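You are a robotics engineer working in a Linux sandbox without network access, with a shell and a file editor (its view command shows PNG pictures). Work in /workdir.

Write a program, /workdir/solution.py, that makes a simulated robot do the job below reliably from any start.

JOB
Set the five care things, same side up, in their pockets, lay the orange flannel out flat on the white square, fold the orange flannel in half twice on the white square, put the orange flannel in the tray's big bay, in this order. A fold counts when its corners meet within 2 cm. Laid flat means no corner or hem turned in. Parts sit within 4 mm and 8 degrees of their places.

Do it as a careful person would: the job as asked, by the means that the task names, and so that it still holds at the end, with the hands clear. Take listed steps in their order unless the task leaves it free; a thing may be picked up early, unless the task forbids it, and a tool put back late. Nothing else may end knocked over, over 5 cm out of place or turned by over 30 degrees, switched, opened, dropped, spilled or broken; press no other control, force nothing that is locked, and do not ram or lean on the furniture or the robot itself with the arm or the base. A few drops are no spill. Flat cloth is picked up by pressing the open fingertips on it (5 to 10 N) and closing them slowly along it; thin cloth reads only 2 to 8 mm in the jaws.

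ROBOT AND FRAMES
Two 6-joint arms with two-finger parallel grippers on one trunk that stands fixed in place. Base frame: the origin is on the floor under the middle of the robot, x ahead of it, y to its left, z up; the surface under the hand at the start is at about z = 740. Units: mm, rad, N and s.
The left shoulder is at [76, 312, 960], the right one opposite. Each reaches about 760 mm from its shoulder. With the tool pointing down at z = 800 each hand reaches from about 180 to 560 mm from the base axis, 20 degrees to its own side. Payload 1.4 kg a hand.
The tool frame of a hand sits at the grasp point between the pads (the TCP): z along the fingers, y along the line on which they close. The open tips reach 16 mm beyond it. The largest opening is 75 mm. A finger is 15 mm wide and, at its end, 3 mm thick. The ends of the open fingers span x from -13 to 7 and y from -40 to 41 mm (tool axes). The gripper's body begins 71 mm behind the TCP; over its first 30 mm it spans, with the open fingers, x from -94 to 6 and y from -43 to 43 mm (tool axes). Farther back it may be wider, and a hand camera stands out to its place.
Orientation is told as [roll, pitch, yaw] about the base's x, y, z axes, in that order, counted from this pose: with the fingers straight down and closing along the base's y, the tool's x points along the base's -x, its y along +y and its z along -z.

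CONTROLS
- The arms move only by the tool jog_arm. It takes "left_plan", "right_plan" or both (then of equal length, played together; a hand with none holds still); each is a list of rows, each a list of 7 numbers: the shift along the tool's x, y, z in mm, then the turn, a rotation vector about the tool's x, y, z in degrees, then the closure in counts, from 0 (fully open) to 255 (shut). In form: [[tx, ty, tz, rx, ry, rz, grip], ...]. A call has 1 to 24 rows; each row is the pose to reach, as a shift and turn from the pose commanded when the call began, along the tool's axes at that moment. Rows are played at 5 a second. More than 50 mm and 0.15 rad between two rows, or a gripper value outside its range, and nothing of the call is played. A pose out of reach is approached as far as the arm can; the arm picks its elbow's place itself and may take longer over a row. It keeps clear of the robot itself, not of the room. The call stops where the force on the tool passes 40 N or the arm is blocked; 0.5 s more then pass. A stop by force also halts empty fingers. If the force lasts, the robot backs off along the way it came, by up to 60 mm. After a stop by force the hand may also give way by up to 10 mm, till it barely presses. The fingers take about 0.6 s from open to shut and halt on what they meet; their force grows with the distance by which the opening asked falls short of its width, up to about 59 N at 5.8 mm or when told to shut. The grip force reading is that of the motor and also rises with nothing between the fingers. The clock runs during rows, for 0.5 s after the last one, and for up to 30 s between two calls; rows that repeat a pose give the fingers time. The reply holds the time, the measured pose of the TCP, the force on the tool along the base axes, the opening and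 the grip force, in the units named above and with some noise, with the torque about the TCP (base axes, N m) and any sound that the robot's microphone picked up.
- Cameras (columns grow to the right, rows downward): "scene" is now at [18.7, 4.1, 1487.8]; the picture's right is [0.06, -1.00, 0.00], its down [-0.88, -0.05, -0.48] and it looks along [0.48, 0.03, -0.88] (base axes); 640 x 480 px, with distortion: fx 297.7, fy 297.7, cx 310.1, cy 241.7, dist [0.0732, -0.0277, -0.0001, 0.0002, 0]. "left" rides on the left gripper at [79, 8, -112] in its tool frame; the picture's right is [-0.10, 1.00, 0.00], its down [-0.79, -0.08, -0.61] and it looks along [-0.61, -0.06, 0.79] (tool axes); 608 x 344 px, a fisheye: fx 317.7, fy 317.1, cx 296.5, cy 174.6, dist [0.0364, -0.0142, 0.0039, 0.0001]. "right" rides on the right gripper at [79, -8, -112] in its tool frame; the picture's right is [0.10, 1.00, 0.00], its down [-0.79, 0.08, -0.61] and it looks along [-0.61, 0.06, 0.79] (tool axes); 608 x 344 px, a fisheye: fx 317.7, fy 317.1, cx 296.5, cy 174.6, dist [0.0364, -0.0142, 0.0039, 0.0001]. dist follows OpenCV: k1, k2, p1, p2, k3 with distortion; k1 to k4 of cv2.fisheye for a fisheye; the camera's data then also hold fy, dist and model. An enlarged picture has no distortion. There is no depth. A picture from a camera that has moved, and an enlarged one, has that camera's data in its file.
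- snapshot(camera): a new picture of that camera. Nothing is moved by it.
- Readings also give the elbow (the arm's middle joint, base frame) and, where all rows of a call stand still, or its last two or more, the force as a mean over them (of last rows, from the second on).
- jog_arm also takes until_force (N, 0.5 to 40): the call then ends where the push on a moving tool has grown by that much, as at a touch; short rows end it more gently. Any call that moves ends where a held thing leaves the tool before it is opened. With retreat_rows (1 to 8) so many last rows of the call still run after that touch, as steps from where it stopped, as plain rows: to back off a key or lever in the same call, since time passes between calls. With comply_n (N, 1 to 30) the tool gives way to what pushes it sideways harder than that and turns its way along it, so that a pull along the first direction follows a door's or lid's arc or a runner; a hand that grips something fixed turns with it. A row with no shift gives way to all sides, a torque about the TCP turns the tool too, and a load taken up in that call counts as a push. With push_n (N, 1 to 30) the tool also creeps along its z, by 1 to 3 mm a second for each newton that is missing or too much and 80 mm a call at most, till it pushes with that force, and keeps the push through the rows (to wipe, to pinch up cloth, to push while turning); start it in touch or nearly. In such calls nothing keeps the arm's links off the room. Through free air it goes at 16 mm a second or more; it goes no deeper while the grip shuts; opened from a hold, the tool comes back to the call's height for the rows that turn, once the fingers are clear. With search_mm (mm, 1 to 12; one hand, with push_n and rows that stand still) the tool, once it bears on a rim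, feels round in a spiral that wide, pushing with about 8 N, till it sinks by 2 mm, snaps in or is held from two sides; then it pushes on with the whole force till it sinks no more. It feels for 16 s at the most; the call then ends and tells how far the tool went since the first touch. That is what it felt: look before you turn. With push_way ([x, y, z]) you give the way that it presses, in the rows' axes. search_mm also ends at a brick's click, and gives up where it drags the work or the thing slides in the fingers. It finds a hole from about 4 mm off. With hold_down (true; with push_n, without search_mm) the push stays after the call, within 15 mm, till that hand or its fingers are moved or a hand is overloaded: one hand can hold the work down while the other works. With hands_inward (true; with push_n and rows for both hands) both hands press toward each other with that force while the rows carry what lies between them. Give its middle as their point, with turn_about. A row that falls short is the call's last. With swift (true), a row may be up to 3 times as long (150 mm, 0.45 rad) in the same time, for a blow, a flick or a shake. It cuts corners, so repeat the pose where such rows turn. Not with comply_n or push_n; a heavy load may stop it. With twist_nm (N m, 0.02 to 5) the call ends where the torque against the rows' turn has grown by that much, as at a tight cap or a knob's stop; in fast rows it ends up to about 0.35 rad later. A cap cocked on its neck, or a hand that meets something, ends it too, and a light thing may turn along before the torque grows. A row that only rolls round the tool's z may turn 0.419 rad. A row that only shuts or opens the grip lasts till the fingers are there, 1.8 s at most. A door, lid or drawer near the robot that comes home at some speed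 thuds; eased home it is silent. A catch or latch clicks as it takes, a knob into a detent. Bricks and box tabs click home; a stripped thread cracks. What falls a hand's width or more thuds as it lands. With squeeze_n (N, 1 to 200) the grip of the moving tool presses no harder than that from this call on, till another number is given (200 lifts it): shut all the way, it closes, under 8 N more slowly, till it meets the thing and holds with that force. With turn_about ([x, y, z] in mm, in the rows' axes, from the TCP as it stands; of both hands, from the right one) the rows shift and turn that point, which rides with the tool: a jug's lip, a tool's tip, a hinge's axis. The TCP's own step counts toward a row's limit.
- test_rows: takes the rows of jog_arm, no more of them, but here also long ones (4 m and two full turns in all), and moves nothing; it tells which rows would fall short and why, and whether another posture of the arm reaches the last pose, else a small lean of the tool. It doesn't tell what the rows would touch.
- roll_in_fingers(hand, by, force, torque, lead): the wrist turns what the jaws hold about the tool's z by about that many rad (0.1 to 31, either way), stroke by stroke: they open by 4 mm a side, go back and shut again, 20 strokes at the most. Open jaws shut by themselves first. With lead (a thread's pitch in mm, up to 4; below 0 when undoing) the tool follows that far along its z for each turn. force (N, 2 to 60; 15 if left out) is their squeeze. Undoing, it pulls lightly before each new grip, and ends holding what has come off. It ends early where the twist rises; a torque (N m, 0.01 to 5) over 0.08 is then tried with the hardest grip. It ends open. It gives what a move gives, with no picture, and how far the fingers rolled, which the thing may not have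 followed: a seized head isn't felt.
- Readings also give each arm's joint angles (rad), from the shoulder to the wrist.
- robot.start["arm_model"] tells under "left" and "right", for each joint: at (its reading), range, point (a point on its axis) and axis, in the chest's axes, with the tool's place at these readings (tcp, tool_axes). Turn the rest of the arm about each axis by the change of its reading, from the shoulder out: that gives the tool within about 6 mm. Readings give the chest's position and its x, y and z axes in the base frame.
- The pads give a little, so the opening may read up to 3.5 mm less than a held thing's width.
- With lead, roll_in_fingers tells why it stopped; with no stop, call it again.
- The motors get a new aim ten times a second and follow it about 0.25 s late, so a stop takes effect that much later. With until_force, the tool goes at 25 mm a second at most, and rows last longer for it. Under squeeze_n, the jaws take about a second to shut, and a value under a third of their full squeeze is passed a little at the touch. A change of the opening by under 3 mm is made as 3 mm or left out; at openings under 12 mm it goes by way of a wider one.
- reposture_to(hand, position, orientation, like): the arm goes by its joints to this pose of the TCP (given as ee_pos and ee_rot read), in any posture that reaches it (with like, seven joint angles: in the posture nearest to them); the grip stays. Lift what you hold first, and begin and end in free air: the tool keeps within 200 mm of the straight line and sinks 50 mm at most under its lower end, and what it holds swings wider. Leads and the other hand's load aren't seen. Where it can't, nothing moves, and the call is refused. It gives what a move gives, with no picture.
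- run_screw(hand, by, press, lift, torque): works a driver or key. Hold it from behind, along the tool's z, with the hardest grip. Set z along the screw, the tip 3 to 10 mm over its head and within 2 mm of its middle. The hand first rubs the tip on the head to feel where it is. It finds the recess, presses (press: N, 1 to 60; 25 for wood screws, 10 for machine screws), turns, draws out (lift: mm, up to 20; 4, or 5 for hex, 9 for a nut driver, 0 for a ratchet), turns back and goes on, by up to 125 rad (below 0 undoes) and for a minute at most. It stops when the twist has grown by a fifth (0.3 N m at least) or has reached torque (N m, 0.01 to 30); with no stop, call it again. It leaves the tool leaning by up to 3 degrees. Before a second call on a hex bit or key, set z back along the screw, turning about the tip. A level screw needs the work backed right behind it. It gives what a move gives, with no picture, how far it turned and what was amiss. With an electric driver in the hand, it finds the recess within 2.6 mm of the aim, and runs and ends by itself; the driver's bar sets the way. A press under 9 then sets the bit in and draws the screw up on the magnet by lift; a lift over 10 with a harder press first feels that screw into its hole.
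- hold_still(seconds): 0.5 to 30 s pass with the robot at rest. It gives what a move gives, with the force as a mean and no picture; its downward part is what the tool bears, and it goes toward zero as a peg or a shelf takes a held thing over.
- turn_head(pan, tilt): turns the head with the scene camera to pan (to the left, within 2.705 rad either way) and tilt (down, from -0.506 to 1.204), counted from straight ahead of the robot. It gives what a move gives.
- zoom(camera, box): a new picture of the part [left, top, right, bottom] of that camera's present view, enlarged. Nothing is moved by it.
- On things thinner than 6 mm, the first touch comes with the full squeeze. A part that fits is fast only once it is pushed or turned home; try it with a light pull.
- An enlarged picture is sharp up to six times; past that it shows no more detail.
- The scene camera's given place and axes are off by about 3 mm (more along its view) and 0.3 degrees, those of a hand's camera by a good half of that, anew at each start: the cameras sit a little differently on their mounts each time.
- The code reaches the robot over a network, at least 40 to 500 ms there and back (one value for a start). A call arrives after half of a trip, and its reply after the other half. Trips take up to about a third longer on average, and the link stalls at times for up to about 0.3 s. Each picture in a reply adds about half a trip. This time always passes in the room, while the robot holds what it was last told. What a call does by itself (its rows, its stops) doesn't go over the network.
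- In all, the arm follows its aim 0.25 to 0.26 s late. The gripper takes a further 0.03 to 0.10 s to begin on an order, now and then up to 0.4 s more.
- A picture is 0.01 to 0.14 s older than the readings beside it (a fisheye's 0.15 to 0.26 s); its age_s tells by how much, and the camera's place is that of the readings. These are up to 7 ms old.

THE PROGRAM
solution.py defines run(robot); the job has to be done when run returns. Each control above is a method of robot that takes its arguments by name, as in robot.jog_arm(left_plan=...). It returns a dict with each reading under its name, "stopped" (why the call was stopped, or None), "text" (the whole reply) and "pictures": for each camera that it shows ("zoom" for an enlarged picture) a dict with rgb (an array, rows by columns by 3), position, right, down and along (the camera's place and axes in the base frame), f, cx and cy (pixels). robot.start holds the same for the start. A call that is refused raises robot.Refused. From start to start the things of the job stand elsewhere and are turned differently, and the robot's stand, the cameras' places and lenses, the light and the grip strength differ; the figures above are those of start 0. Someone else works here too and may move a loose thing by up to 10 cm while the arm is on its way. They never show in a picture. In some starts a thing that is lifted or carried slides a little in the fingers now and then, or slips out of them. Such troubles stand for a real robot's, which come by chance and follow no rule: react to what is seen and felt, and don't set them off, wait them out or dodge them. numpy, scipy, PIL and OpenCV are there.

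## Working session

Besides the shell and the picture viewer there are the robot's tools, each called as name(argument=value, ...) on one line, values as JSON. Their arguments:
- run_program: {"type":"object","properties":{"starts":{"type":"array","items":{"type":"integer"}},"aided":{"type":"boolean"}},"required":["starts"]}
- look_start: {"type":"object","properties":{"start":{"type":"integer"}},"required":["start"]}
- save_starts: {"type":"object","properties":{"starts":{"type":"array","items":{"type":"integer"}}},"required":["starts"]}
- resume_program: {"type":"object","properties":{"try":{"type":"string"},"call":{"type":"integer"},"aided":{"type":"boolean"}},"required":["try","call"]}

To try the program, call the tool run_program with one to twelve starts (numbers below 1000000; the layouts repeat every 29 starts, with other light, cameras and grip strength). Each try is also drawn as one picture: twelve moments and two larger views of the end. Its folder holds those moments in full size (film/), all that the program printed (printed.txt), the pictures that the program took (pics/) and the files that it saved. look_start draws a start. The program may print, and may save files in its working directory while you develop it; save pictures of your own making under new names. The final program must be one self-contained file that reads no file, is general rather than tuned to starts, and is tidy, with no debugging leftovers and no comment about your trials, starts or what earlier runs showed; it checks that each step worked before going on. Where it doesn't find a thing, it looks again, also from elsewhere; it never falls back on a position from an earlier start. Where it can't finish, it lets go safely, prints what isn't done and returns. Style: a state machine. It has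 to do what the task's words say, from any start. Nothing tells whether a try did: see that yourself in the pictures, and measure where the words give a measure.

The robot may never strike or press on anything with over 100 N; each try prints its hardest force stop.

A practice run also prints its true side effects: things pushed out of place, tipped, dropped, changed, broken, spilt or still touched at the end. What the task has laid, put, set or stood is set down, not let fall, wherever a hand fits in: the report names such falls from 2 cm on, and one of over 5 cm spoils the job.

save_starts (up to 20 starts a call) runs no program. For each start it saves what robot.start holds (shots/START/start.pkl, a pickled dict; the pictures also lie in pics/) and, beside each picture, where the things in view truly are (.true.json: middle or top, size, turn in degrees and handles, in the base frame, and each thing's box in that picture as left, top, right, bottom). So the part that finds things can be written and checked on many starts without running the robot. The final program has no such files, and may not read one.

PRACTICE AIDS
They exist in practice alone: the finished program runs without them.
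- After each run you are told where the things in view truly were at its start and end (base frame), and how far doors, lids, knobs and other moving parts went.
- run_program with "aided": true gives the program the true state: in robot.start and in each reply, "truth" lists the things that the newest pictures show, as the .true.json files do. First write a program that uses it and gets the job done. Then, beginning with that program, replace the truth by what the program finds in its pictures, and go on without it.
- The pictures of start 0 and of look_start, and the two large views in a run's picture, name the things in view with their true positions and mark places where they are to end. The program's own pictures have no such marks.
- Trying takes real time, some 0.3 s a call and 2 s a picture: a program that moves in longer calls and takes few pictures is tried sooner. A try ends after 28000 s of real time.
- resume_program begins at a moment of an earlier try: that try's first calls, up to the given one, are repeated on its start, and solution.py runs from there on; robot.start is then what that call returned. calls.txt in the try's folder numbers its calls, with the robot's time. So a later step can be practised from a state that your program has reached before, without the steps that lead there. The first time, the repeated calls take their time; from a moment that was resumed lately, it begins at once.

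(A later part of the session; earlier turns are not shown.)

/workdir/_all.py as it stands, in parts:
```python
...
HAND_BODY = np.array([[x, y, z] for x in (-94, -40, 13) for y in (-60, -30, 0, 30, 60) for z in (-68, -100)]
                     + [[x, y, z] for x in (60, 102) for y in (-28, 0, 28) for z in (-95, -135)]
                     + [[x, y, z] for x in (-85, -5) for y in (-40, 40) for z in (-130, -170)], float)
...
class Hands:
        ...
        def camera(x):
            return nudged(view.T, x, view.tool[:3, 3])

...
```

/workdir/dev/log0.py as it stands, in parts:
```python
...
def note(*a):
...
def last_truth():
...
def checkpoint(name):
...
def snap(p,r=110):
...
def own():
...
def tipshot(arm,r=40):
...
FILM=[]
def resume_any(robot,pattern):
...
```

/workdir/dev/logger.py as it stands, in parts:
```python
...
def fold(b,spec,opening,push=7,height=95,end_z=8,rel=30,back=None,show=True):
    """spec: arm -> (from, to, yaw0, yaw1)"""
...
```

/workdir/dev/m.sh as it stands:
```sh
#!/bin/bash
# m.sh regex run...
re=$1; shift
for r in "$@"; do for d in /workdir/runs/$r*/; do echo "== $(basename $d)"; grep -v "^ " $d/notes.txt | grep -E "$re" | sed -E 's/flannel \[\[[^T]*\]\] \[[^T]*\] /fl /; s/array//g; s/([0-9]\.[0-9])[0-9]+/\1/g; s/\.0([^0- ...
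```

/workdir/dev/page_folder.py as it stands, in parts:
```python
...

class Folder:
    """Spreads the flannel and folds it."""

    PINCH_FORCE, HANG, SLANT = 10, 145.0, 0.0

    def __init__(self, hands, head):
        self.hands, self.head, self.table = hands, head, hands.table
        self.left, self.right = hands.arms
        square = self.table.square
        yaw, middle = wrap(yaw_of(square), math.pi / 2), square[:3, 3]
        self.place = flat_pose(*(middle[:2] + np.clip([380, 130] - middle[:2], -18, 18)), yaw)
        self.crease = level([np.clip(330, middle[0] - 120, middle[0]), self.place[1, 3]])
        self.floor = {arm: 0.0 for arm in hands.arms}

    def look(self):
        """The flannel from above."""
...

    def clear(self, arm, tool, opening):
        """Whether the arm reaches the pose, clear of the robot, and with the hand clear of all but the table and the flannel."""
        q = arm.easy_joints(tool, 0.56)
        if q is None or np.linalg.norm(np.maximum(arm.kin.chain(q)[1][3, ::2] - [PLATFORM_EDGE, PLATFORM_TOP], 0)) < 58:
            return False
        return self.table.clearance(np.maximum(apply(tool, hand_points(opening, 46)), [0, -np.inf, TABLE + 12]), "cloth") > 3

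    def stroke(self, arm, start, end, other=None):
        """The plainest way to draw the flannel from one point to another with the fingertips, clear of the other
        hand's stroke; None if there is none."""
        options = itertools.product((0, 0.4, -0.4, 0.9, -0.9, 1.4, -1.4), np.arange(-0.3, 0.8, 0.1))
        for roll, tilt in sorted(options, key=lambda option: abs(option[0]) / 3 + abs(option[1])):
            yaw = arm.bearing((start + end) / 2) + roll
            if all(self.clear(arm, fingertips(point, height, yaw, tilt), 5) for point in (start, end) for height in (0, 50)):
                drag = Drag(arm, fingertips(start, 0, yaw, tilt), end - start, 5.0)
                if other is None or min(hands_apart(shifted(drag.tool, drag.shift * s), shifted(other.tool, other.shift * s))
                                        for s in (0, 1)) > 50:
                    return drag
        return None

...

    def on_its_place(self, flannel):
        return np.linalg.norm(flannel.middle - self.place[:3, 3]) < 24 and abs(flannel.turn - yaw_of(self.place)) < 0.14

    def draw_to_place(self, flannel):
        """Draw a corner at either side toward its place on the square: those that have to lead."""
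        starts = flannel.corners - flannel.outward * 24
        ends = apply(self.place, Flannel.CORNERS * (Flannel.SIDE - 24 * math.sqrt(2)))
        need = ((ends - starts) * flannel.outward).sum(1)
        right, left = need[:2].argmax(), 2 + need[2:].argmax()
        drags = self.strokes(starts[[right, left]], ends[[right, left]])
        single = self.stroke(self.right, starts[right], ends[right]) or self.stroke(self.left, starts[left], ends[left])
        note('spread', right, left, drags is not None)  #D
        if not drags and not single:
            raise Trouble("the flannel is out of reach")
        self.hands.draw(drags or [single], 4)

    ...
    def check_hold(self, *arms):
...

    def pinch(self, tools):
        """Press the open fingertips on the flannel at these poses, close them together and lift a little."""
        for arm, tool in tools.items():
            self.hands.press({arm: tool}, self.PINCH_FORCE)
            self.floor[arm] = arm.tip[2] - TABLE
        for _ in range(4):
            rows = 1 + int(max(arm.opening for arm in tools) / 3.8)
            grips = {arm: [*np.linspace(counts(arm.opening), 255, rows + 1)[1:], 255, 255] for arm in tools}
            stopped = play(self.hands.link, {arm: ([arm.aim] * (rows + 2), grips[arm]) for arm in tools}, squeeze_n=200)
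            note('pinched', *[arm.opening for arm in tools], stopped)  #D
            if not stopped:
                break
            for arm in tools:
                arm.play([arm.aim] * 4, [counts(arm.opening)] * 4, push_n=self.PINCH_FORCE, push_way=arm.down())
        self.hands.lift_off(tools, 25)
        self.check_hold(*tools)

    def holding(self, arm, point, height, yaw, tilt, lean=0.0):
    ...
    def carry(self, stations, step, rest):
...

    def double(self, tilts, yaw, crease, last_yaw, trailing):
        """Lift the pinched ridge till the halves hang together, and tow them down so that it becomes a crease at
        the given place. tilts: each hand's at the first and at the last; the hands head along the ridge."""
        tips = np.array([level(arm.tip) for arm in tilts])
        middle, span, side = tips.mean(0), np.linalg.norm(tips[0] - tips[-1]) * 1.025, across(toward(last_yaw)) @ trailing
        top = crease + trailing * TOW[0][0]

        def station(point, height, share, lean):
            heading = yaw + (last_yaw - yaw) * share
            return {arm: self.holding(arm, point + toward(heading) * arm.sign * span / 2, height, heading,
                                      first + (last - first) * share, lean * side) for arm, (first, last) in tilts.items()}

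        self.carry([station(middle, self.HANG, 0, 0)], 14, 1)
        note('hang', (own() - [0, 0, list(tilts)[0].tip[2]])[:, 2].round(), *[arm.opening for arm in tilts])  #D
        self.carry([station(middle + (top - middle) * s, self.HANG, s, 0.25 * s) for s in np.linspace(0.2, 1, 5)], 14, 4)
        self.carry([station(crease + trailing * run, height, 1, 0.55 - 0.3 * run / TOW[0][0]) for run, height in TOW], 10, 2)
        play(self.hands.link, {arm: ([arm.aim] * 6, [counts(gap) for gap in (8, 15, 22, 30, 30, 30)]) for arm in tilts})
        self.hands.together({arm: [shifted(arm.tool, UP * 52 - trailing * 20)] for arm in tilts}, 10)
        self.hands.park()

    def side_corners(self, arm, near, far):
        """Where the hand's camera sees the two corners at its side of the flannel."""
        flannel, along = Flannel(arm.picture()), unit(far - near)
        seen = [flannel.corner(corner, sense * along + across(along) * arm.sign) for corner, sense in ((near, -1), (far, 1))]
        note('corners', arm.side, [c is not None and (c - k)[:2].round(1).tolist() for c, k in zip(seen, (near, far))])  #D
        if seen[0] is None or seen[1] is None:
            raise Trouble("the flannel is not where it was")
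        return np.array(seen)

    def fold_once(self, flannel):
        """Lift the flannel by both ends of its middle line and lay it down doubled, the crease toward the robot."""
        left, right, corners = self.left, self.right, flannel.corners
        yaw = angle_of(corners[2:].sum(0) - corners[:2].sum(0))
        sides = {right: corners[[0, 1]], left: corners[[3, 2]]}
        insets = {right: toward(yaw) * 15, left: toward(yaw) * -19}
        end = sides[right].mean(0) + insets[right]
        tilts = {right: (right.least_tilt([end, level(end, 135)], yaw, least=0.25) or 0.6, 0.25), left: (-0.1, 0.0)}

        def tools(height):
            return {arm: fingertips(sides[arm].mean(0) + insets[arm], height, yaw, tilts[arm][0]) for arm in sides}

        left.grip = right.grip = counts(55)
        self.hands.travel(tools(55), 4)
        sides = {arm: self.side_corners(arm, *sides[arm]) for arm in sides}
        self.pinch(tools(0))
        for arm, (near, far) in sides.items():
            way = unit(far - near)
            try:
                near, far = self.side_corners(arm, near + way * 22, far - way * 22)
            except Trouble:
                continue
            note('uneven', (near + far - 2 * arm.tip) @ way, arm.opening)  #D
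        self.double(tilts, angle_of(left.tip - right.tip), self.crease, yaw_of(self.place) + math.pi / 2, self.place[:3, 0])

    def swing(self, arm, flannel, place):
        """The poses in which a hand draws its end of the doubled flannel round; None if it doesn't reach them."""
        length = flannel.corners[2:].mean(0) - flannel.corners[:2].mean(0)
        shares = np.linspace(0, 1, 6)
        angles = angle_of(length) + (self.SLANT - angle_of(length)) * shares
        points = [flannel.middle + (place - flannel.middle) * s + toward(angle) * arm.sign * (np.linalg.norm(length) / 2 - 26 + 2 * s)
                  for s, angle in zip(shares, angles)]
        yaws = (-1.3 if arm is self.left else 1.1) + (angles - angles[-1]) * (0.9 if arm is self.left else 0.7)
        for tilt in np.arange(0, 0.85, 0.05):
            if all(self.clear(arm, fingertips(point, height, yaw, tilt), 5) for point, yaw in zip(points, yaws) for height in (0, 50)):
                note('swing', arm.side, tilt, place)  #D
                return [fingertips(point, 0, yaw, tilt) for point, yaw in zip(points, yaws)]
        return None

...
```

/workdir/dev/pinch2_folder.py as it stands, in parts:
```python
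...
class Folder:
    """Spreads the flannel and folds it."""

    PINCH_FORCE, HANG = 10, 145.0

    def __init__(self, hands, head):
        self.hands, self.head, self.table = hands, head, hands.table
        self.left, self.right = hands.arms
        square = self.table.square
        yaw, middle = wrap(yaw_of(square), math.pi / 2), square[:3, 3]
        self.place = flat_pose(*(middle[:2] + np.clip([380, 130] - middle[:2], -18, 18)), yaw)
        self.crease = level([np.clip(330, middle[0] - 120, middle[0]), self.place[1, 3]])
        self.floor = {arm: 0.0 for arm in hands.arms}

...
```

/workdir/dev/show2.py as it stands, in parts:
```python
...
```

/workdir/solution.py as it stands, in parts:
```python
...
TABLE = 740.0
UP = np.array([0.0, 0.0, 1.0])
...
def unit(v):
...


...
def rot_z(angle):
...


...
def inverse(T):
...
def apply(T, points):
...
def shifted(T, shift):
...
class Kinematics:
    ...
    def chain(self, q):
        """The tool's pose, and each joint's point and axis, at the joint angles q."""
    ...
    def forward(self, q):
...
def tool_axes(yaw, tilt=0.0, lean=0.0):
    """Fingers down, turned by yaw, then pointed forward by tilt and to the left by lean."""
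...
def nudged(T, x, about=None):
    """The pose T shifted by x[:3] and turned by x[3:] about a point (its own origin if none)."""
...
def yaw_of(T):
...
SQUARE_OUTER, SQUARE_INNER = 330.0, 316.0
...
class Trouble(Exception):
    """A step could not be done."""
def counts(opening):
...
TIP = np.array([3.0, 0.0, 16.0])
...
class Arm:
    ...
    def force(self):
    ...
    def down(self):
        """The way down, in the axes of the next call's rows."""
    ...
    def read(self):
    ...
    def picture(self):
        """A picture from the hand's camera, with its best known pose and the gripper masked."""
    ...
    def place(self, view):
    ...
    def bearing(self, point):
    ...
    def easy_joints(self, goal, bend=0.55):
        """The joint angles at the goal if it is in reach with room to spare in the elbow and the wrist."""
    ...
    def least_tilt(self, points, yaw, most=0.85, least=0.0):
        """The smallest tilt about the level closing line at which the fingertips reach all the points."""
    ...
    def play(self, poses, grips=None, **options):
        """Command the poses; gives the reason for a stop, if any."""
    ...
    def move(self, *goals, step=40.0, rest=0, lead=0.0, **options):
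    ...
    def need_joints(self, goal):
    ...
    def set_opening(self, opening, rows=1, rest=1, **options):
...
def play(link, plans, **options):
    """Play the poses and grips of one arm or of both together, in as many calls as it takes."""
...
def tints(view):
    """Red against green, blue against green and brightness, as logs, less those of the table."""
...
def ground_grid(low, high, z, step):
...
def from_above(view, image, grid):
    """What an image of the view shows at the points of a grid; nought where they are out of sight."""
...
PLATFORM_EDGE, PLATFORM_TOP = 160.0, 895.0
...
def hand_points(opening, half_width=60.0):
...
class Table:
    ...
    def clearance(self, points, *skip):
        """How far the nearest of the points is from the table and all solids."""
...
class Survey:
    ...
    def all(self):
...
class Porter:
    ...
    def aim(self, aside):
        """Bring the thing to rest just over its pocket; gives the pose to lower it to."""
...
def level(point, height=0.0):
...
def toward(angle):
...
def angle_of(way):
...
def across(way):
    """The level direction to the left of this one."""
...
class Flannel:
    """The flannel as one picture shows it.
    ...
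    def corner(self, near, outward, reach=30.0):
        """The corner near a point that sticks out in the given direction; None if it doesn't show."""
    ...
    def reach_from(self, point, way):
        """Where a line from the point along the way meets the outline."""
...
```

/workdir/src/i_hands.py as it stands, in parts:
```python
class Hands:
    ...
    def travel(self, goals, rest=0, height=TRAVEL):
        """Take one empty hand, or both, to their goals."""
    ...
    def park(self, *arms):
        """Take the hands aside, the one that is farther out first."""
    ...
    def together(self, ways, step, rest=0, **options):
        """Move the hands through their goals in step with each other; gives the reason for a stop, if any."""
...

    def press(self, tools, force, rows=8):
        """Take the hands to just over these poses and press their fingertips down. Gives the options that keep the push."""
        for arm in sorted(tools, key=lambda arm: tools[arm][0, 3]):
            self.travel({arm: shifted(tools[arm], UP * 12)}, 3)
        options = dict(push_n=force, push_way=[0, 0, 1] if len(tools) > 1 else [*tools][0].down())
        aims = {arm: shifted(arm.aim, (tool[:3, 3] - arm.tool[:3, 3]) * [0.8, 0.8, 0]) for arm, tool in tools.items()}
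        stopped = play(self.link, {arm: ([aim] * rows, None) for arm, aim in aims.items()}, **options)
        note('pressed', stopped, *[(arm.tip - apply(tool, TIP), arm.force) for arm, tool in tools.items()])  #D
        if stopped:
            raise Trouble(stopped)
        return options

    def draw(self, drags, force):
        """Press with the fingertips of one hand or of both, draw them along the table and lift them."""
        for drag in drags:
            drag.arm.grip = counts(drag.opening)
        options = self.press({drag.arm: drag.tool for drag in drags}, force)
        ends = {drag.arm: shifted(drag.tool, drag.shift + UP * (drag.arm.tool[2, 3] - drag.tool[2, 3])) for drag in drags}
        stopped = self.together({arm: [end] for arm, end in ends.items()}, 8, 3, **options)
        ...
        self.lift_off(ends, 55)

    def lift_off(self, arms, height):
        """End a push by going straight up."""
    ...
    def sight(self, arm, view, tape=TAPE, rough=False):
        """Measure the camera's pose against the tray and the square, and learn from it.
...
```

```bash
cd /workdir && cp src/l_folder.py dev/page_folder.py && python3 - <<'EOF'
s=open('src/i_hands.py').read()
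old=s[s.index("    def press(self"):s.index("    def draw(self")]
new='''    def press(self, tools, force, rows=8):
        """Take the hands to just over these poses and press their fingertips down. Gives the options that keep the push."""
        for arm in sorted(tools, key=lambda arm: tools[arm][0, 3]):
            self.travel({arm: shifted(tools[arm], UP * 12)}, 3)
        options = dict(push_n=force, push_way=[0, 0, 1] if len(tools) > 1 else [*tools][0].down())
        for _ in range(3):
            aims = {arm: shifted(arm.aim, (tool[:3, 3] - arm.tool[:3, 3]) * [0.8, 0.8, 0]) for arm, tool in tools.items()}
            heights = {arm: arm.tip[2] for arm in tools}
            stopped = play(self.link, {arm: ([aim] * rows, None) for arm, aim in aims.items()}, **options)
            note('pressed', stopped, *[(arm.tip - apply(tool, TIP), arm.force) for arm, tool in tools.items()])  #D
            if stopped:
                raise Trouble(stopped)
            if all(arm.force[2] > 0.6 * force or arm.tip[2] > heights[arm] - 1 for arm in tools):
                break
        return options

'''
open('src/i_hands.py','w').write(s.replace(old,new))
EOF
cat > src/l_scoop.py <<'EOF'
def fingertips(point, height, yaw, tilt=0.0, lean=0.0):
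    R = tool_axes(yaw, tilt, lean)
    return pose(R, level(point, height) - R @ TIP)


def hands_apart(one, other):
    """The gap between two shut hands at these poses."""
    return np.linalg.norm(apply(one, hand_points(5))[:, None] - apply(other, hand_points(5)), axis=-1).min()


def hand_is_clear(table, arm, tool, opening):
    """Whether the arm reaches the pose, clear of the robot, and with the hand clear of all but the table and the flannel."""
    q = arm.easy_joints(tool, 0.56)
    if q is None or np.linalg.norm(np.maximum(arm.kin.chain(q)[1][3, ::2] - [PLATFORM_EDGE, PLATFORM_TOP], 0)) < 58:
        return False
    return table.clearance(np.maximum(apply(tool, hand_points(opening, 46)), [0, -np.inf, TABLE + 12]), "cloth") > 3


class Scoop:
    """A hand that holds the flannel's edge flat, with one finger under it and one on it.

    heading: the way the fingers point; side: 1 with the hand's camera to the right of that, else -1;
    dip: how steeply they point down."""

    GAPE = 26.0

    def __init__(self, arm, heading, side, dip=0.5):
        self.arm, self.heading, self.side, self.dip = arm, heading, side, dip
        self.way, self.floor = toward(heading), 0.0

    @classmethod
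    def find(cls, table, arm, point, way, sides, turns=(0, 0.1, -0.1, 0.2, -0.2, 0.3, -0.3)):
        """A scoop that can slide under the flannel's edge at the point, as near as may be along the way; or None."""
        for dip, turn, side in itertools.product((0.5, 0.56, 0.64, 0.74), turns, sides):
            scoop = cls(arm, angle_of(way) + turn, side, dip)
            places = [(point + scoop.way * depth + across(way) * aside, height)
                      for depth, aside, height in ((-20, 0, 0), (-20, 0, 30), (22, 8, 0), (22, -8, 0))]
            if all(hand_is_clear(table, arm, scoop.pose(*place, opening=cls.GAPE), cls.GAPE) for place in places):
                return scoop
        return None

    def pose(self, point, height, dip=None, opening=3.0, turn=0.0):
        """The tool's pose with the lower fingertip over the point."""
        heading, dip = self.heading + turn, dip or self.dip
        return fingertips(point + toward(heading) * math.sin(dip) * opening / 2, self.floor + height + math.cos(dip) * opening / 2,
                          heading + self.side * math.pi / 2, 0, self.side * (dip - math.pi / 2))

    def rolled(self, point, height, dip, roll, turn):
        """The pose of the shut jaws, rolled about the fingers."""
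        tool = self.pose(point, height, dip, turn=turn)
        R = tool[:3, :3] @ rot_z(roll)
        return pose(R, apply(tool, TIP) - R @ TIP)

    @property
    def tip(self):
        """The lower fingertip."""
        tips = apply(self.arm.tool, TIP + np.outer([-0.5, 0.5], [0, self.arm.opening, 0]))
        return tips[tips[:, 2].argmin()]

    def jaws(self, opening, height):
        """Poses and grips that open or shut the jaws while the lower finger stays where it is."""
        arm, gaps = self.arm, np.linspace(self.arm.opening, opening, 6)[[1, 2, 3, 4, 5, 5, 5]]
        heights = np.linspace(self.tip[2] - TABLE - self.floor, height, 4)[[1, 2, 3, 3, 3, 3, 3]]
        poses = [self.pose(level(self.tip), height, opening=max(3.0, gap)) for height, gap in zip(heights, gaps)]
        return [arm.kin.forward(arm.need_joints(tool)) for tool in poses], [counts(gap) for gap in gaps]

    def touch_down(self, hands, point):
        """Set the lower fingertip on the table."""
        self.arm.grip = counts(self.GAPE)
        hands.press({self.arm: self.pose(point, 0, opening=self.GAPE)}, 2)
        self.floor = self.tip[2] - TABLE

    def slide(self, *points):
        """Slide the lower fingertip along the table."""
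        arm = self.arm
        stopped = arm.move(*[self.pose(point, 0, opening=arm.opening) for point in points], step=4, rest=2, push_n=2, push_way=arm.down())
        way = toward(self.heading)  #D
        note('slid', stopped, self.floor, (self.tip - points[-1]) @ way, (self.tip - points[-1]) @ across(way), arm.force)  #D
        if FILM: tipshot(arm, 60)  #D
        if stopped:
            raise Trouble(stopped)

    def opening_in(self, edge):
        """The place near a point of the flannel's edge at which that stands highest off the table, and the height."""
        view, way = self.arm.picture(), self.way
        spots, heights = np.arange(-36, 37.0), np.arange(-14, 26, 0.5)
        orange = np.float32(tints(view)[..., 0] - tints(view)[..., 1])
        for _ in range(2):
            wall = edge + spots[:, None, None] * across(way) + heights[:, None] * UP
            profile = heights[(from_above(view, orange, wall) > 0.9).argmax(1)]
            ray = edge + UP * np.percentile(profile, 20) - view.T[:3, 3]
            edge = edge + way * ((view.T[:3, 3] + ray * (TABLE - view.T[2, 3]) / ray[2] - edge) @ way)
        room = np.convolve(profile, np.ones(11) / 11, "same")
        best = np.where(np.abs(spots) < 17, room, -np.inf).argmax()
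        note('opening', spots[best], room[best], profile[::4])  #D
        if FILM: tipshot(self.arm, 60)  #D
        return edge + across(way) * spots[best], room[best]

    def clamp(self, thickness):
        """Shut the jaws just over the table; gives whether they hold something of about this thickness."""
        arm = self.arm
        for _ in range(4):
            stopped = arm.play(*self.jaws(0, 2), squeeze_n=200)
            note('clamped', arm.opening, stopped)  #D
            if not stopped and arm.opening < thickness + 3:
                break
            if not stopped:
                arm.play(*self.jaws(self.GAPE, 2))
        return arm.opening > thickness / 2

    def leaves_layer(self):
        """Raise the clamp a little and tell whether some of the flannel stays on the table beneath it."""
        point = level(self.tip)
        self.arm.move(self.pose(point, 24), step=8, rest=4)
        view = self.arm.picture()
        patch = point + ground_grid((-7, -5), (3, 6), 0, 1.0) @ rot_z(self.heading).T
        orange = from_above(view, np.float32(tints(view)[..., 0] - tints(view)[..., 1]), patch + UP * (self.floor + 1)) > 0.9
        note('beneath', orange.mean())  #D
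        if FILM: tipshot(self.arm, 70)  #D
        return orange.mean() > 0.5
EOF
git -C /workdir status >/dev/null 2>&1; mv src/l_folder.py src/m_folder.py; python3 - <<'EOF'
s=open('/workdir/src/m_folder.py').read()
head=s[s.index("class Folder:"):s.index("    def swing(self")]
head=head.replace('''    PINCH_FORCE, HANG, SLANT = 10, 145.0, 0.0
''','''    PINCH_FORCE, HANG = 10, 145.0
    TOW = ((175, 122), (145, 105), (118, 93), (90, 78), (60, 57), (30, 32), (0, 6))
''').replace("TOW[0][0]","self.TOW[0][0]").replace("in TOW]","in self.TOW]").replace("-18, 18)), yaw)","-14, 14)), yaw)")
old=head[head.index("    def clear(self"):head.index("    def stroke(self")]
head=head.replace(old,'''    def clear(self, arm, tool, opening=5):
        return hand_is_clear(self.table, arm, tool, opening)

''')
old=head[head.index("    def on_its_place"):head.index("    def draw_to_place")]
head=head.replace(old,'''    def on_its_place(self, flannel, spare):
        """Whether it lies fairly straight and well on the square, give or take some spare."""
        overhang = np.abs(apply(inverse(self.table.square), flannel.corners)[:, :2]).max() - SQUARE_OUTER / 2
        return (overhang < spare - 3 and np.linalg.norm(flannel.middle - self.place[:3, 3]) < 24 + spare
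                and abs(flannel.turn - yaw_of(self.place)) < 0.12 + spare / 200)

''')
old=head[head.index("    def side_corners"):]
head=head.replace(old,'''    def side_corners(self, arm, near, far):
        """Where the hand's camera sees the two corners at its side of the flannel; None for one that doesn't show."""
        flannel, along = Flannel(arm.picture()), unit(far - near)
        seen = [flannel.corner(corner, sense * along + across(along) * arm.sign, 36) for corner, sense in ((near, -1), (far, 1))]
        note('corners', arm.side, [c is not None and (c - k)[:2].round(1).tolist() for c, k in zip(seen, (near, far))])  #D
        return seen

    def unevenness(self, arm, near, far):
        """By how much the flannel's halves differ in length at the hand that has pinched it up."""
        way = unit(far - near)
        seen = self.side_corners(arm, near + way * 22, far - way * 22)
        lengths = [104.0 if corner is None else abs((corner - arm.tip) @ way) for corner in seen]
        note('uneven', lengths[1] - lengths[0], lengths, arm.opening)  #D
        return abs(lengths[1] - lengths[0])

    def unpinch(self, *arms):
        """Set the ridge down again and smooth it out by opening the fingers on it."""
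        self.hands.together({arm: [shifted(arm.tool, UP * (TABLE + self.floor[arm] + 2 - arm.tip[2]))] for arm in arms}, 8, 1)
        for arm in arms:
            arm.play([arm.aim] * 5, push_n=self.PINCH_FORCE, push_way=arm.down())
        play(self.hands.link, {arm: ([arm.aim] * 12, list(np.linspace(255, counts(60), 12))) for arm in arms})
        self.hands.lift_off(arms, 55)

    def fold_once(self, flannel, gape, tolerance):
        """Lift the flannel by both ends of its middle line and lay it down doubled, the crease toward the robot."""
        left, right, corners = self.left, self.right, flannel.corners
        yaw = angle_of(corners[2:].sum(0) - corners[:2].sum(0))
        sides = {right: corners[[0, 1]], left: corners[[3, 2]]}
        insets = {right: toward(yaw) * 15, left: toward(yaw) * -19}
        end = sides[right].mean(0) + insets[right]
        tilts = {right: (right.least_tilt([end, level(end, 135)], yaw, least=0.25) or 0.6, 0.25), left: (-0.1, 0.0)}

        def tools(height):
            return {arm: fingertips(sides[arm].mean(0) + insets[arm], height, yaw, tilts[arm][0]) for arm in sides}

        left.grip = right.grip = counts(gape)
        self.hands.travel(tools(55), 4)
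        for arm in sides:
            near, far = self.side_corners(arm, *sides[arm])
            if near is None or far is None:
                raise Trouble("the flannel is not where it was")
            sides[arm] = np.array([near, far])
        self.pinch(tools(0))
        if any(not 1.0 < arm.opening < 3.6 or self.unevenness(arm, *sides[arm]) > tolerance for arm in sides):
            self.unpinch(left, right)
            raise Trouble("the flannel was not pinched up evenly")
        self.double(tilts, angle_of(left.tip - right.tip))

''')
head=head.replace('''        self.hands.lift_off(tools, 25)
        self.check_hold(*tools)
''','''        self.hands.lift_off(tools, 25)
''').replace("def double(self, tilts, yaw, crease, last_yaw, trailing):","def double(self, tilts, yaw):").replace('''so that it becomes a crease at
        the given place. tilts''','''so that it becomes the crease.
        tilts''').replace('''        tips = np.array([level(arm.tip) for arm in tilts])
        middle, span, side = tips.mean(0), np.linalg.norm(tips[0] - tips[-1]) * 1.025, across(toward(last_yaw)) @ trailing
''','''        tips = np.array([level(arm.tip) for arm in tilts])
        middle, span = tips.mean(0), np.linalg.norm(tips[0] - tips[1]) * 1.025
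        crease, trailing, last_yaw = self.crease, self.place[:3, 0], yaw_of(self.place) + math.pi / 2
''').replace("lean * side)","-lean)").replace("(own() - [0, 0, list(tilts)[0].tip[2]])[:, 2].round(), ","")
tail='''    def swings(self, arm, points, turn):
        """The ways in which a hand can draw the flannel through the points while it turns with it, the plainest first."""
        shares = np.linspace(-0.5, 0.5, len(points))
        options = itertools.product(np.arange(-1.0, 1.1, 0.25), np.arange(0, 0.85, 0.1))
        for roll, tilt in sorted(options, key=lambda option: abs(option[0]) / 4 + option[1]):
            yaws = arm.bearing(points.mean(0)) + roll + 0.8 * turn * shares
            tools = [fingertips(point, 0, yaw, tilt) for point, yaw in zip(points, yaws)]
            if all(self.clear(arm, tool) for tool in [*tools, shifted(tools[0], UP * 50), shifted(tools[-1], UP * 50)]):
                yield tools

    def swing_plan(self, holds, middle, place, turn):
        """For each hand the poses that turn the flannel, held at two points, and take its middle to the place; or None."""
        ways = []
        for arm, hold in zip(self.hands.arms, holds):
            points = [middle + (place - middle) * s + rot_z(turn * s) @ (hold - middle + unit(hold - middle) * 2 * s)
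                      for s in np.linspace(0, 1, 6)]
            ways.append(list(enumerate(itertools.islice(self.swings(arm, np.array(points), turn), 30))))
        for (i, first), (k, second) in sorted(itertools.product(*ways), key=lambda pair: pair[0][0] + pair[1][0]):
            if all(hands_apart(one, other) > 42 for one, other in zip(first, second)):
                note('swing', i, k, first[0][2, 2], second[0][2, 2], place)  #D
                return {self.left: first, self.right: second}
        return None

    def swing(self, ways):
        """Press with the fingertips of both hands and draw the flannel round."""
        if ways is None:
            raise Trouble("the flannel is out of reach")
        self.left.grip = self.right.grip = counts(5)
        push = self.hands.press({arm: way[0] for arm, way in ways.items()}, 5, 12)
        self.hands.together({arm: [shifted(tool, UP * (arm.tip[2] - TABLE)) for tool in way[1:]] for arm, way in ways.items()}, 8, 3, **push)
        self.hands.lift_off(ways, 55)

    def strip_place(self):
        """Where on the square the hands have most room for the second fold."""
        middle = self.table.square[:3, 3]
        places = [level([np.clip(378, middle[0] - 30, middle[0] + 30), middle[1] + aside]) for aside in range(-45, 90, 10)]

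        def awkwardness(place):
            scoops = [Scoop.find(self.table, self.right, place + [92, aside, 0], toward(math.pi / 2), [-1], [0]) for aside in (-58, -70)]
            return math.inf if None in scoops else scoops[1].dip + abs(place[1] - 125) / 1500

        return min(places, key=awkwardness)

    def turn_strip(self, flannel):
        """Draw both ends of the doubled flannel round till it lies lengthwise, with its hems toward the right hand."""
        length = flannel.corners[2:].mean(0) - flannel.corners[:2].mean(0)
        holds = flannel.middle + np.outer([1, -1], length / 2 - unit(length) * 26)
        self.swing(self.swing_plan(holds, flannel.middle, self.strip_place(), -angle_of(length)))

    def bear_on(self, arm, point, way):
        """Press both open fingertips evenly on the flannel, leaning along the way."""
        arm.grip = counts(56)
        tool = fingertips(point, 0, angle_of(way), 0.65)
        self.hands.travel({arm: shifted(tool, UP * 30)}, 4)
        self.hands.sight(arm, arm.picture(), rough=True)
        self.hands.press({arm: tool}, 3)
        arm.play([shifted(arm.aim, -way * give) for give in (2.4, 4.4, 6, 7.2, 8, 8, 8, 8, 8, 8)], push_n=14, push_way=arm.down())
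        for _ in range(2):
            roll = np.clip(arm.torque @ way / 15, -0.04, 0.04)
            arm.play([nudged(arm.aim, [0, 0, 0, *(way * roll)], arm.tip)] * 3)
            note('level', roll, arm.torque @ way, arm.force, arm.tip - point)  #D

    def clamp_hems(self, flannel, along, inset):
        """The left hand arches both hems near the far end; the right hand clamps them through the arch."""
        left, way = self.left, across(along)
        hem = flannel.reach_from(flannel.corners[1] - along * inset, -way)
        scoop = Scoop.find(self.table, self.right, hem, way, [-1])
        if scoop is None:
            raise Trouble("the flannel is out of reach")
        self.bear_on(left, hem + way * 30, -way)
        hem = level(left.tip) - way * 30
        scoop.touch_down(self.hands, hem - scoop.way * 20)
        for gap in (43, 36):
            left.set_opening(gap, 4, 2)
            door, height = scoop.opening_in(hem)
            if height > 5.5:
                scoop.slide(door - scoop.way * 8, door + scoop.way * 16)
                break
        left.set_opening(54, 3, 1)
        held = height > 5.5 and scoop.clamp(2)
        self.hands.lift_off([left], 45)
        if not held or scoop.leaves_layer():
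            self.hands.park(left)
            self.let_go(scoop)
            raise Trouble("the flannel's hems were not caught")
        scoop.arm.move(scoop.pose(level(scoop.tip), 3), step=8)
        return scoop

    def clamp_crease(self, along):
        """The left hand clamps the crease near the far end."""
        way = across(along)
        for depth in (18, 24, 30):
            self.hands.park(self.left)
            flannel = self.look()
            crease = flannel.reach_from(flannel.corners[2] - along * 22, way)
            scoop = Scoop.find(self.table, self.left, crease, -way, [1])
            if scoop is None:
                break
            scoop.touch_down(self.hands, crease - scoop.way * 18)
            scoop.slide(crease + scoop.way * depth)
            if scoop.clamp(2):
                return scoop
            self.let_go(scoop)
        raise Trouble("the flannel's crease was not caught")

    def page(self, scoop, start, end):
        """The poses in which a clamp goes over in an arch and turns upside down, as far as the arm allows."""
        arm, radius, tools = scoop.arm, np.linalg.norm(end - start) / 2, []
        options = sorted(itertools.product(np.arange(0, 0.6, 0.05), np.arange(0, 1.4, 0.1), (0, 0.1, -0.1, 0.2, -0.2, 0.3, -0.3)),
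                         key=lambda option: np.sum((np.array(option) * [2, 1, 2.5]) ** 2))
        for angle in np.arange(1, 13) / 12 * math.pi:
            reach = radius * (1 - 0.1 * abs(math.sin(2 * angle))) - 6 * math.sin(angle)
            point = (start + end) / 2 - unit(end - start) * reach * math.cos(angle)
            height = 3 + 1.6 * angle + reach * math.sin(angle)
            for steeper, less, turn in options:
                tool = scoop.rolled(point, height, 0.52 - 0.3 * math.sin(angle) + steeper, arm.sign * (angle - less), turn)
                if self.clear(arm, tool, 20) and apply(tool, hand_points(5, 46))[:, 2].min() - TABLE - scoop.floor > min(height - 6, 12):
                    tools.append(tool)
                    if angle > 3 or abs(angle - 1.57) < 0.1: note('page', arm.side, steeper, less, turn)  #D
                    break
            else:
                raise Trouble("the flannel is out of reach")
        return tools

    def let_go(self, *scoops):
        """Open the clamps and draw the fingers out along themselves."""
        arms = [scoop.arm for scoop in scoops]
        steps = ((8, 2, 0), (14, 4, 0), (20, 6, 0), (22, 7, 0), (22, 7, 0), (22, 7, 6), (22, 7, 13), (22, 7, 21), (22, 10, 30), (22, 25, 36))
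        play(self.hands.link, {arm: ([shifted(arm.aim, UP * rise - arm.aim[:3, 2] * back) for _, rise, back in steps],
                                     [counts(gap) for gap, _, _ in steps]) for arm in arms})

    def fold_again(self, flannel, inset):
        """Clamp both far corners of the doubled flannel and turn that end over, like a page, onto the near end."""
        corners = flannel.corners
        along = unit(corners[1:3].sum(0) - corners[[0, 3]].sum(0))
        way, width = across(along), np.linalg.norm(corners[3] - corners[0])
        hems = self.clamp_hems(flannel, along, inset)
        crease = self.clamp_crease(along)
        slack = width - 20 - (crease.tip - hems.tip) @ way
        self.left.move(crease.pose(level(crease.tip) + way * np.clip(slack, 0, 25), 4), step=6, rest=2)
        corners = self.look().corners
        scoops = [hems, crease]
        starts = [level(scoop.tip) for scoop in scoops]
        flaps = [corners[1] - starts[0], corners[2] - starts[1]]
        note('flaps', width, slack, (np.array(flaps) @ np.array([along, way]).T).round(), 'true', ((truly() - starts[0]) @ np.array([along, way]).T).round())  #D
        ends = [near + along * (flap @ along) - way * (flap @ way) for near, flap in zip(corners[[0, 3]], flaps)]
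        ends[1] = ends[0] + unit(ends[1] - ends[0]) * np.linalg.norm(starts[1] - starts[0])
        pages = [self.page(scoop, start, end) for scoop, start, end in zip(scoops, starts, ends)]
        stations = [{self.right: first, self.left: second} for first, second in zip(*pages)]
        self.carry(stations, 14, 2)
        misses = {arm: apply(tool, TIP) - arm.tip for arm, tool in stations[-1].items()}
        play(self.hands.link, {arm: ([shifted(arm.aim, miss * s) for s in (0.5, 1, 1, 1)], None) for arm, miss in misses.items()})
        note('held', *misses.values(), *[scoop.arm.tip - end for scoop, end in zip(scoops, ends)])  #D
        if FILM: snap(corners[[0, 3]].mean(0) + along * 50, 120)  #D
        self.let_go(*scoops)
'''
open('/workdir/src/m_folder.py','w').write(head+tail)
EOF
cat >> dev/log0.py <<'EOF'
def truly():
    t=[x for x in last_truth() or [] if 'orange' in x['name'] and 'own_corners' in x]
    return np.array(t[0]['own_corners']) if t else np.zeros((4,3))
EOF
cat > dev/c2.py <<'EOF'
@guarded
def run(robot):
    j=resume_any(robot,'108_*/ck_turned.pkl'); f=j.folder; FILM.append(1)
    fl=f.look(); f.fold_again(fl,34); j.hands.park(); f.look(); checkpoint('f2')
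EOF
cat dev/mk.sh dev/util.py; dev/mk.sh dev/log0.py src/z_main.py dev/c2.py; python3 -c "import ast;ast.parse(open('/workdir/solution.py').read())"
```

```text
#!/bin/bash
cd /workdir; (for f in src/[a-y]_*.py; do cat $f; echo; echo; done; for f in "$@"; do cat $f; echo; done) > solution.py
python3 -m py_compile solution.py
import glob,json,pickle,sys,os,time
src=''.join(open(f).read()+'\n\n' for f in sorted(glob.glob('/workdir/src/[a-y]_*.py')))
exec(compile(src,'/workdir/_all.py','exec'))
open('/workdir/_all.py','w').write(src)
def loadpic(path):
    d=json.load(open(path+'.json'))
    d['rgb']=cv2.imread(path+'.png')[...,::-1].copy()
    return d
def save(name,rgb):
    cv2.imwrite('/workdir/v/'+name+'.png',np.ascontiguousarray(rgb[...,::-1]) if rgb.ndim==3 else rgb)
def ortho(view,c,yaw,w,h,z,s):
    u,v=np.meshgrid((np.arange(int(w*s))+.5)/s-w/2,-((np.arange(int(h*s))+.5)/s-h/2))
    P=np.stack([u,v,0*u],-1)@rot_z(yaw).T+[c[0],c[1],z]
    px=view.project(P).astype(np.float32)
    return cv2.remap(view.rgb,px[...,0],px[...,1],cv2.INTER_CUBIC)
def grid(ims,n,size=None):
    if size: ims=[cv2.resize(i,size,interpolation=cv2.INTER_AREA) for i in ims]
    ims=list(ims)
    while len(ims)%n: ims.append(ims[0]*0)
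    return np.vstack([np.hstack(ims[i:i+n]) for i in range(0,len(ims),n)])
```

```bash
cd /workdir && python3 - <<'EOF'
s=open('src/i_hands.py').read()
s=s.replace('''            self.travel({arm: shifted(tools[arm], UP * 12)}, 3)
        options''','''            above = shifted(tools[arm], UP * 12)
            if np.linalg.norm(apply(above, HAND_BODY) - apply(arm.tool, HAND_BODY), axis=1).max() > 75:
                self.travel({arm: above}, 3)
            elif arm.move(above, step=15, rest=3):
                raise Trouble(f"the {arm.side} hand has met something")
        options''')
open('src/i_hands.py','w').write(s)
s=open('src/m_folder.py').read()
old=s[s.index("    def clamp_crease"):s.index("    def page(")]
s=s.replace(old,'''    def clamp_crease(self, flannel, along):
        """The left hand clamps the crease near the far end."""
        way = across(along)
        crease = flannel.reach_from(flannel.corners[2] - along * 22, way)
        scoop = Scoop.find(self.table, self.left, crease, -way, [1])
        for depth in (18, 24, 30) if scoop else ():
            self.left.grip = counts(scoop.GAPE)
            self.hands.travel({self.left: scoop.pose(crease - scoop.way * 20, 30, opening=scoop.GAPE)}, 1, 45)
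            flannel = self.look()
            crease = flannel.reach_from(flannel.corners[2] - along * 22, way)
            scoop.touch_down(self.hands, crease - scoop.way * 18)
            scoop.slide(crease + scoop.way * depth)
            if scoop.clamp(2):
                return scoop
            self.let_go(scoop)
        raise Trouble("the flannel's crease was not caught")

''').replace("self.clamp_crease(along)","self.clamp_crease(flannel, along)")
open('src/m_folder.py','w').write(s)
EOF
dev/mk.sh dev/log0.py src/z_main.py dev/c2.py
```

```text
(no output)
```

resume_program(try="108_start6", call=229, aided=true)

```text
start 6: the program ran to its end; ended at 562 s after 30 calls; force stops 0; side effects: none; picture: runs/122_start6/film.png
truly, at the start (base frame, mm): wooden care tray middle [347.0, -151.0, 751.0], turned 83.0 degrees; small wax tin middle [298.0, 447.0, 753.0], turned -70.0 degrees; crepe eraser middle [304.0, -412.0, 754.0], turned 3.0 degrees; small wax tin middle [663.0, -275.0, 753.0], turned 16.0 degrees; cream jar middle [620.0, 274.0, 764.0], turned -89.0 degrees; welt brush middle [548.0, 495.0, 758.0], turned -154.0 degrees; orange flannel middle [491.0, 185.0, 749.0], its own corners [[398.0, 99.0, 741.0], [533.0, 30.0, 743.0], [588.0, 272.0, 741.0], [446.0, 336.0, 741.0]], 57% lying open; white square top [347.0, 180.0, 740.0], turned -90.0 degrees; tray's big bay top [339.0, -217.0, 745.0], turned 83.0 degrees
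truly, at the end (base frame, mm): wooden care tray middle [347.0, -151.0, 751.0], turned 83.0 degrees; small wax tin middle [286.0, -78.0, 762.0], turned -161.0 degrees; crepe eraser middle [294.0, -11.0, 763.0], turned 83.0 degrees; small wax tin middle [423.0, -93.0, 762.0], turned 43.0 degrees; cream jar middle [355.0, -87.0, 773.0], turned -138.0 degrees; welt brush middle [399.0, -24.0, 767.0], turned -97.0 degrees; orange flannel middle [387.0, 204.0, 743.0], its own corners [[259.0, 142.0, 741.0], [263.0, 135.0, 743.0], [514.0, 152.0, 741.0], [505.0, 153.0, 741.0]], 53% lying open; white square top [347.0, 180.0, 740.0], turned -90.0 degrees; tray's big bay top [339.0, -217.0, 745.0], turned 83.0 degrees
EXC
```

```bash
cd /workdir && dev/m.sh '.' 122; tail -5 runs/122*/notes.txt; python3 dev/show2.py 4 320 122/zoom/-11:
```

```text
== 122_start6
[0] resumed 108_start6/ck_turned.pkl 0.0
[2] fl 180 TRUE1 gaps [3,-6] [2,-1] at [[248,146,741],[507,154,741]]
[5] sight left [-0.4,-2.9,1.2] [0.3,0.2,0] 0.8 312
[7] pressed (([0.3,0.2,2.7]),([-1.3,0.1,1.8]))
[9] level 0 -0.3 [-0,3.7,16.8] [-0.5,-0.4,0.7]
[10] level -0 0.2 [-4.9,2.7,14.5] [0.5,-0.5,0.8]
[13] pressed (([-1.8,0.4,3.3]),([-2.7,-2.5,2.5]))
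[15] opening -2 11.6 [-14,9.5,2.5,3,3.5,4.5,7,10,12.5,12,9.5,7,5,3.5,2,1,0,-1,-1.5]
[18] slid 3.3 -1.8 -6 [-2.3,-8.1,4.6]
[22] clamped 1.7
[25] beneath 1.0
[30] Traceback (most recent call last):
<run_path>.Trouble: the flannel's hems were not caught
    hems = self.clamp_hems(flannel, along, inset)
  File "solution.py", line 2350, in clamp_hems
    raise Trouble("the flannel's hems were not caught")
<run_path>.Trouble: the flannel's hems were not caught
```

View /workdir/v/o.png

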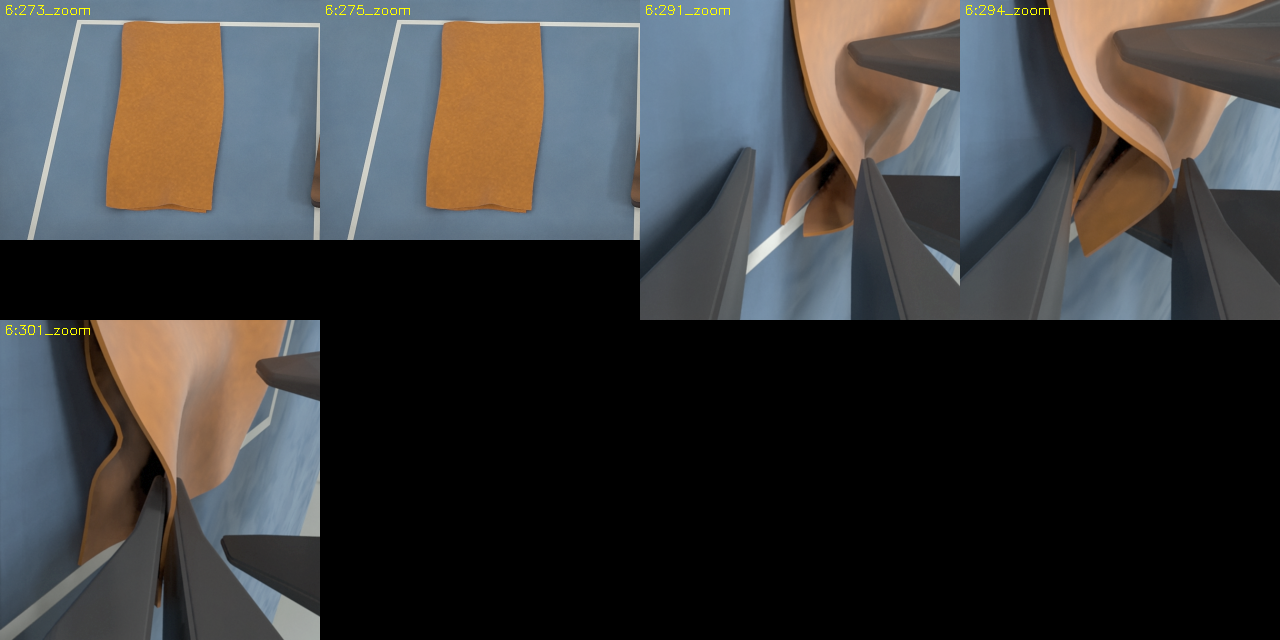

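```bash
cd /workdir && python3 - <<'EOF'
s=open('src/l_scoop.py').read()
old=s[s.index("    def slide(self"):s.index("    def clamp(self")]
s=s.replace(old,'''    def slide(self, *points):
        """Slide the lower fingertip along the table; gives how far it lags behind the last point."""
        arm = self.arm
        stopped = arm.move(*[self.pose(point, 0, opening=arm.opening) for point in points], step=4, rest=2, push_n=2, push_way=arm.down())
        note('slid', stopped, self.floor, (self.tip - points[-1]) @ self.way, (self.tip - points[-1]) @ across(self.way), arm.force)  #D
        if FILM: tipshot(arm, 60)  #D
        if stopped:
            raise Trouble(stopped)
        return level(points[-1]) - level(self.tip)

    def enter(self, door, depth):
        """Slide the finger in at a point of the flannel's edge. It widens toward the side away from the camera."""
        door = door - across(self.way) * self.side * 3.5
        lag = self.slide(door - self.way * 16, door - self.way * 4)
        self.slide(door + lag, door + lag + self.way * depth)

    def opening_in(self, edge):
        """The place near a point of the flannel's edge at which that stands highest off the table, and the height."""
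        view, way, edge = self.arm.picture(), self.way, level(edge, self.floor)
        spots, heights = np.arange(-36, 37.0), np.arange(-14, 26, 0.5)
        orange, eye = np.float32(tints(view)[..., 0] - tints(view)[..., 1]), view.T[:3, 3]
        for _ in range(3):
            wall = edge + spots[:, None, None] * across(way) + heights[:, None] * UP
            profile = heights[(from_above(view, orange, wall) > 0.9).argmax(1)]
            ray = edge + UP * np.percentile(profile[profile > heights[0]], 15) - eye
            edge = edge + way * ((eye + ray * (edge[2] - eye[2]) / ray[2] - edge) @ way)
        room = np.convolve(profile, np.ones(11) / 11, "same")
        best = np.where(np.abs(spots) < 17, room, -np.inf).argmax()
        note('opening', spots[best], room[best], profile[::4], (edge - self.tip) @ way)  #D
        if FILM: tipshot(self.arm, 60)  #D
        return edge + across(way) * spots[best], room[best]

''')
open('src/l_scoop.py','w').write(s)
s=open('src/m_folder.py').read()
s=s.replace("scoop.slide(door - scoop.way * 8, door + scoop.way * 16)","scoop.enter(door, 17)")
open('src/m_folder.py','w').write(s)
EOF
dev/mk.sh dev/log0.py src/z_main.py dev/c2.py
```

```text
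(no output)
```

resume_program(try="108_start6", call=229, aided=true)

```text
start 6: the program ran to its end; ended at 605 s after 53 calls; force stops 0; side effects: none; picture: runs/123_start6/film.png
truly, at the start (base frame, mm): wooden care tray middle [347.0, -151.0, 751.0], turned 83.0 degrees; small wax tin middle [298.0, 447.0, 753.0], turned -70.0 degrees; crepe eraser middle [304.0, -412.0, 754.0], turned 3.0 degrees; small wax tin middle [663.0, -275.0, 753.0], turned 16.0 degrees; cream jar middle [620.0, 274.0, 764.0], turned -89.0 degrees; welt brush middle [548.0, 495.0, 758.0], turned -154.0 degrees; orange flannel middle [491.0, 185.0, 749.0], its own corners [[398.0, 99.0, 741.0], [533.0, 30.0, 743.0], [588.0, 272.0, 741.0], [446.0, 336.0, 741.0]], 57% lying open; white square top [347.0, 180.0, 740.0], turned -90.0 degrees; tray's big bay top [339.0, -217.0, 745.0], turned 83.0 degrees
truly, at the end (base frame, mm): wooden care tray middle [347.0, -151.0, 751.0], turned 83.0 degrees; small wax tin middle [286.0, -78.0, 762.0], turned -161.0 degrees; crepe eraser middle [294.0, -11.0, 763.0], turned 83.0 degrees; small wax tin middle [423.0, -93.0, 762.0], turned 43.0 degrees; cream jar middle [355.0, -87.0, 773.0], turned -138.0 degrees; welt brush middle [399.0, -27.0, 767.0], turned -97.0 degrees; orange flannel middle [330.0, 185.0, 748.0], its own corners [[269.0, 116.0, 741.0], [273.0, 108.0, 743.0], [266.0, 129.0, 743.0], [392.0, 193.0, 778.0]], 27% lying open; white square top [347.0, 180.0, 740.0], turned -90.0 degrees; tray's big bay top [339.0, -217.0, 745.0], turned 83.0 degrees
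EXC
```

```bash
cd /workdir && dev/m.sh '.' 123 | tail -n +8; tail -5 runs/123*/notes.txt; python3 dev/show2.py 4 320 123/zoom/-11:
```

```text
[11] level -0 -0 [-2.9,2.4,13.1] [-0.3,0,0.7]
[14] pressed (([-1.7,0.5,3.4]),([-3.1,-2.6,2.6]))
[16] opening -3 9.3 [-14,-14,-14,2.5,3,3.5,4.5,7,10.5,9.5,5.5,3.5,2.5,1.5,1,0.5,0,-0.5,-1.5] 15.3
[19] slid 3.5 -1 -1 [-2.2,-3.9,3.7]
[22] slid 3.5 0.9 -3.3 [-3.1,-4.2,3.3]
[26] clamped 2.4
[29] beneath 0.0
[35] fl 177 TRUE1 gaps [3,-7] [7,-5] at [[263,141,741],[509,160,744]]
[37] pressed (([-1.5,-0.8,0]),([-2.3,0,2.6]))
[38] slid -0 -1 -2.4 [2.5,5.9,2.7]
[41] clamped 2.4
[44] fl 175 TRUE1 gaps [3,-7] [7,-3] at [[265,144,741],[510,161,745]]
[44] flaps 120.7 11.2 [[44,-10],[32,6]] true [[-211,-8],[-209,-16],[41,-8],[34,-5]]
[44] page right 0.2 0 0
[44] page right 0 0.1 0
[44] page left 0.1 0.2 0.1
[44] page left 0.2 1.1 0.2
[48] held [-0.4,-4,-1.2] [1.8,6.6,-2.7] [0,2.7,13.8] [-1.1,-4.1,9.4]
[49] snap TRUE2 max 151 rel [4,-6] [12,6] [119,77] at [265,143,741]
[53] Traceback (most recent call last):
<run_path>.Trouble: the left hand does not reach [301. 268. 774.]
           ~~~~~~~~~~~~~~~^^^^^^^
  File "solution.py", line 719, in need_joints
    raise Trouble(f"the {self.side} hand does not reach {np.round(goal[:3, 3])}")
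<run_path>.Trouble: the left hand does not reach [301. 268. 774.]
```

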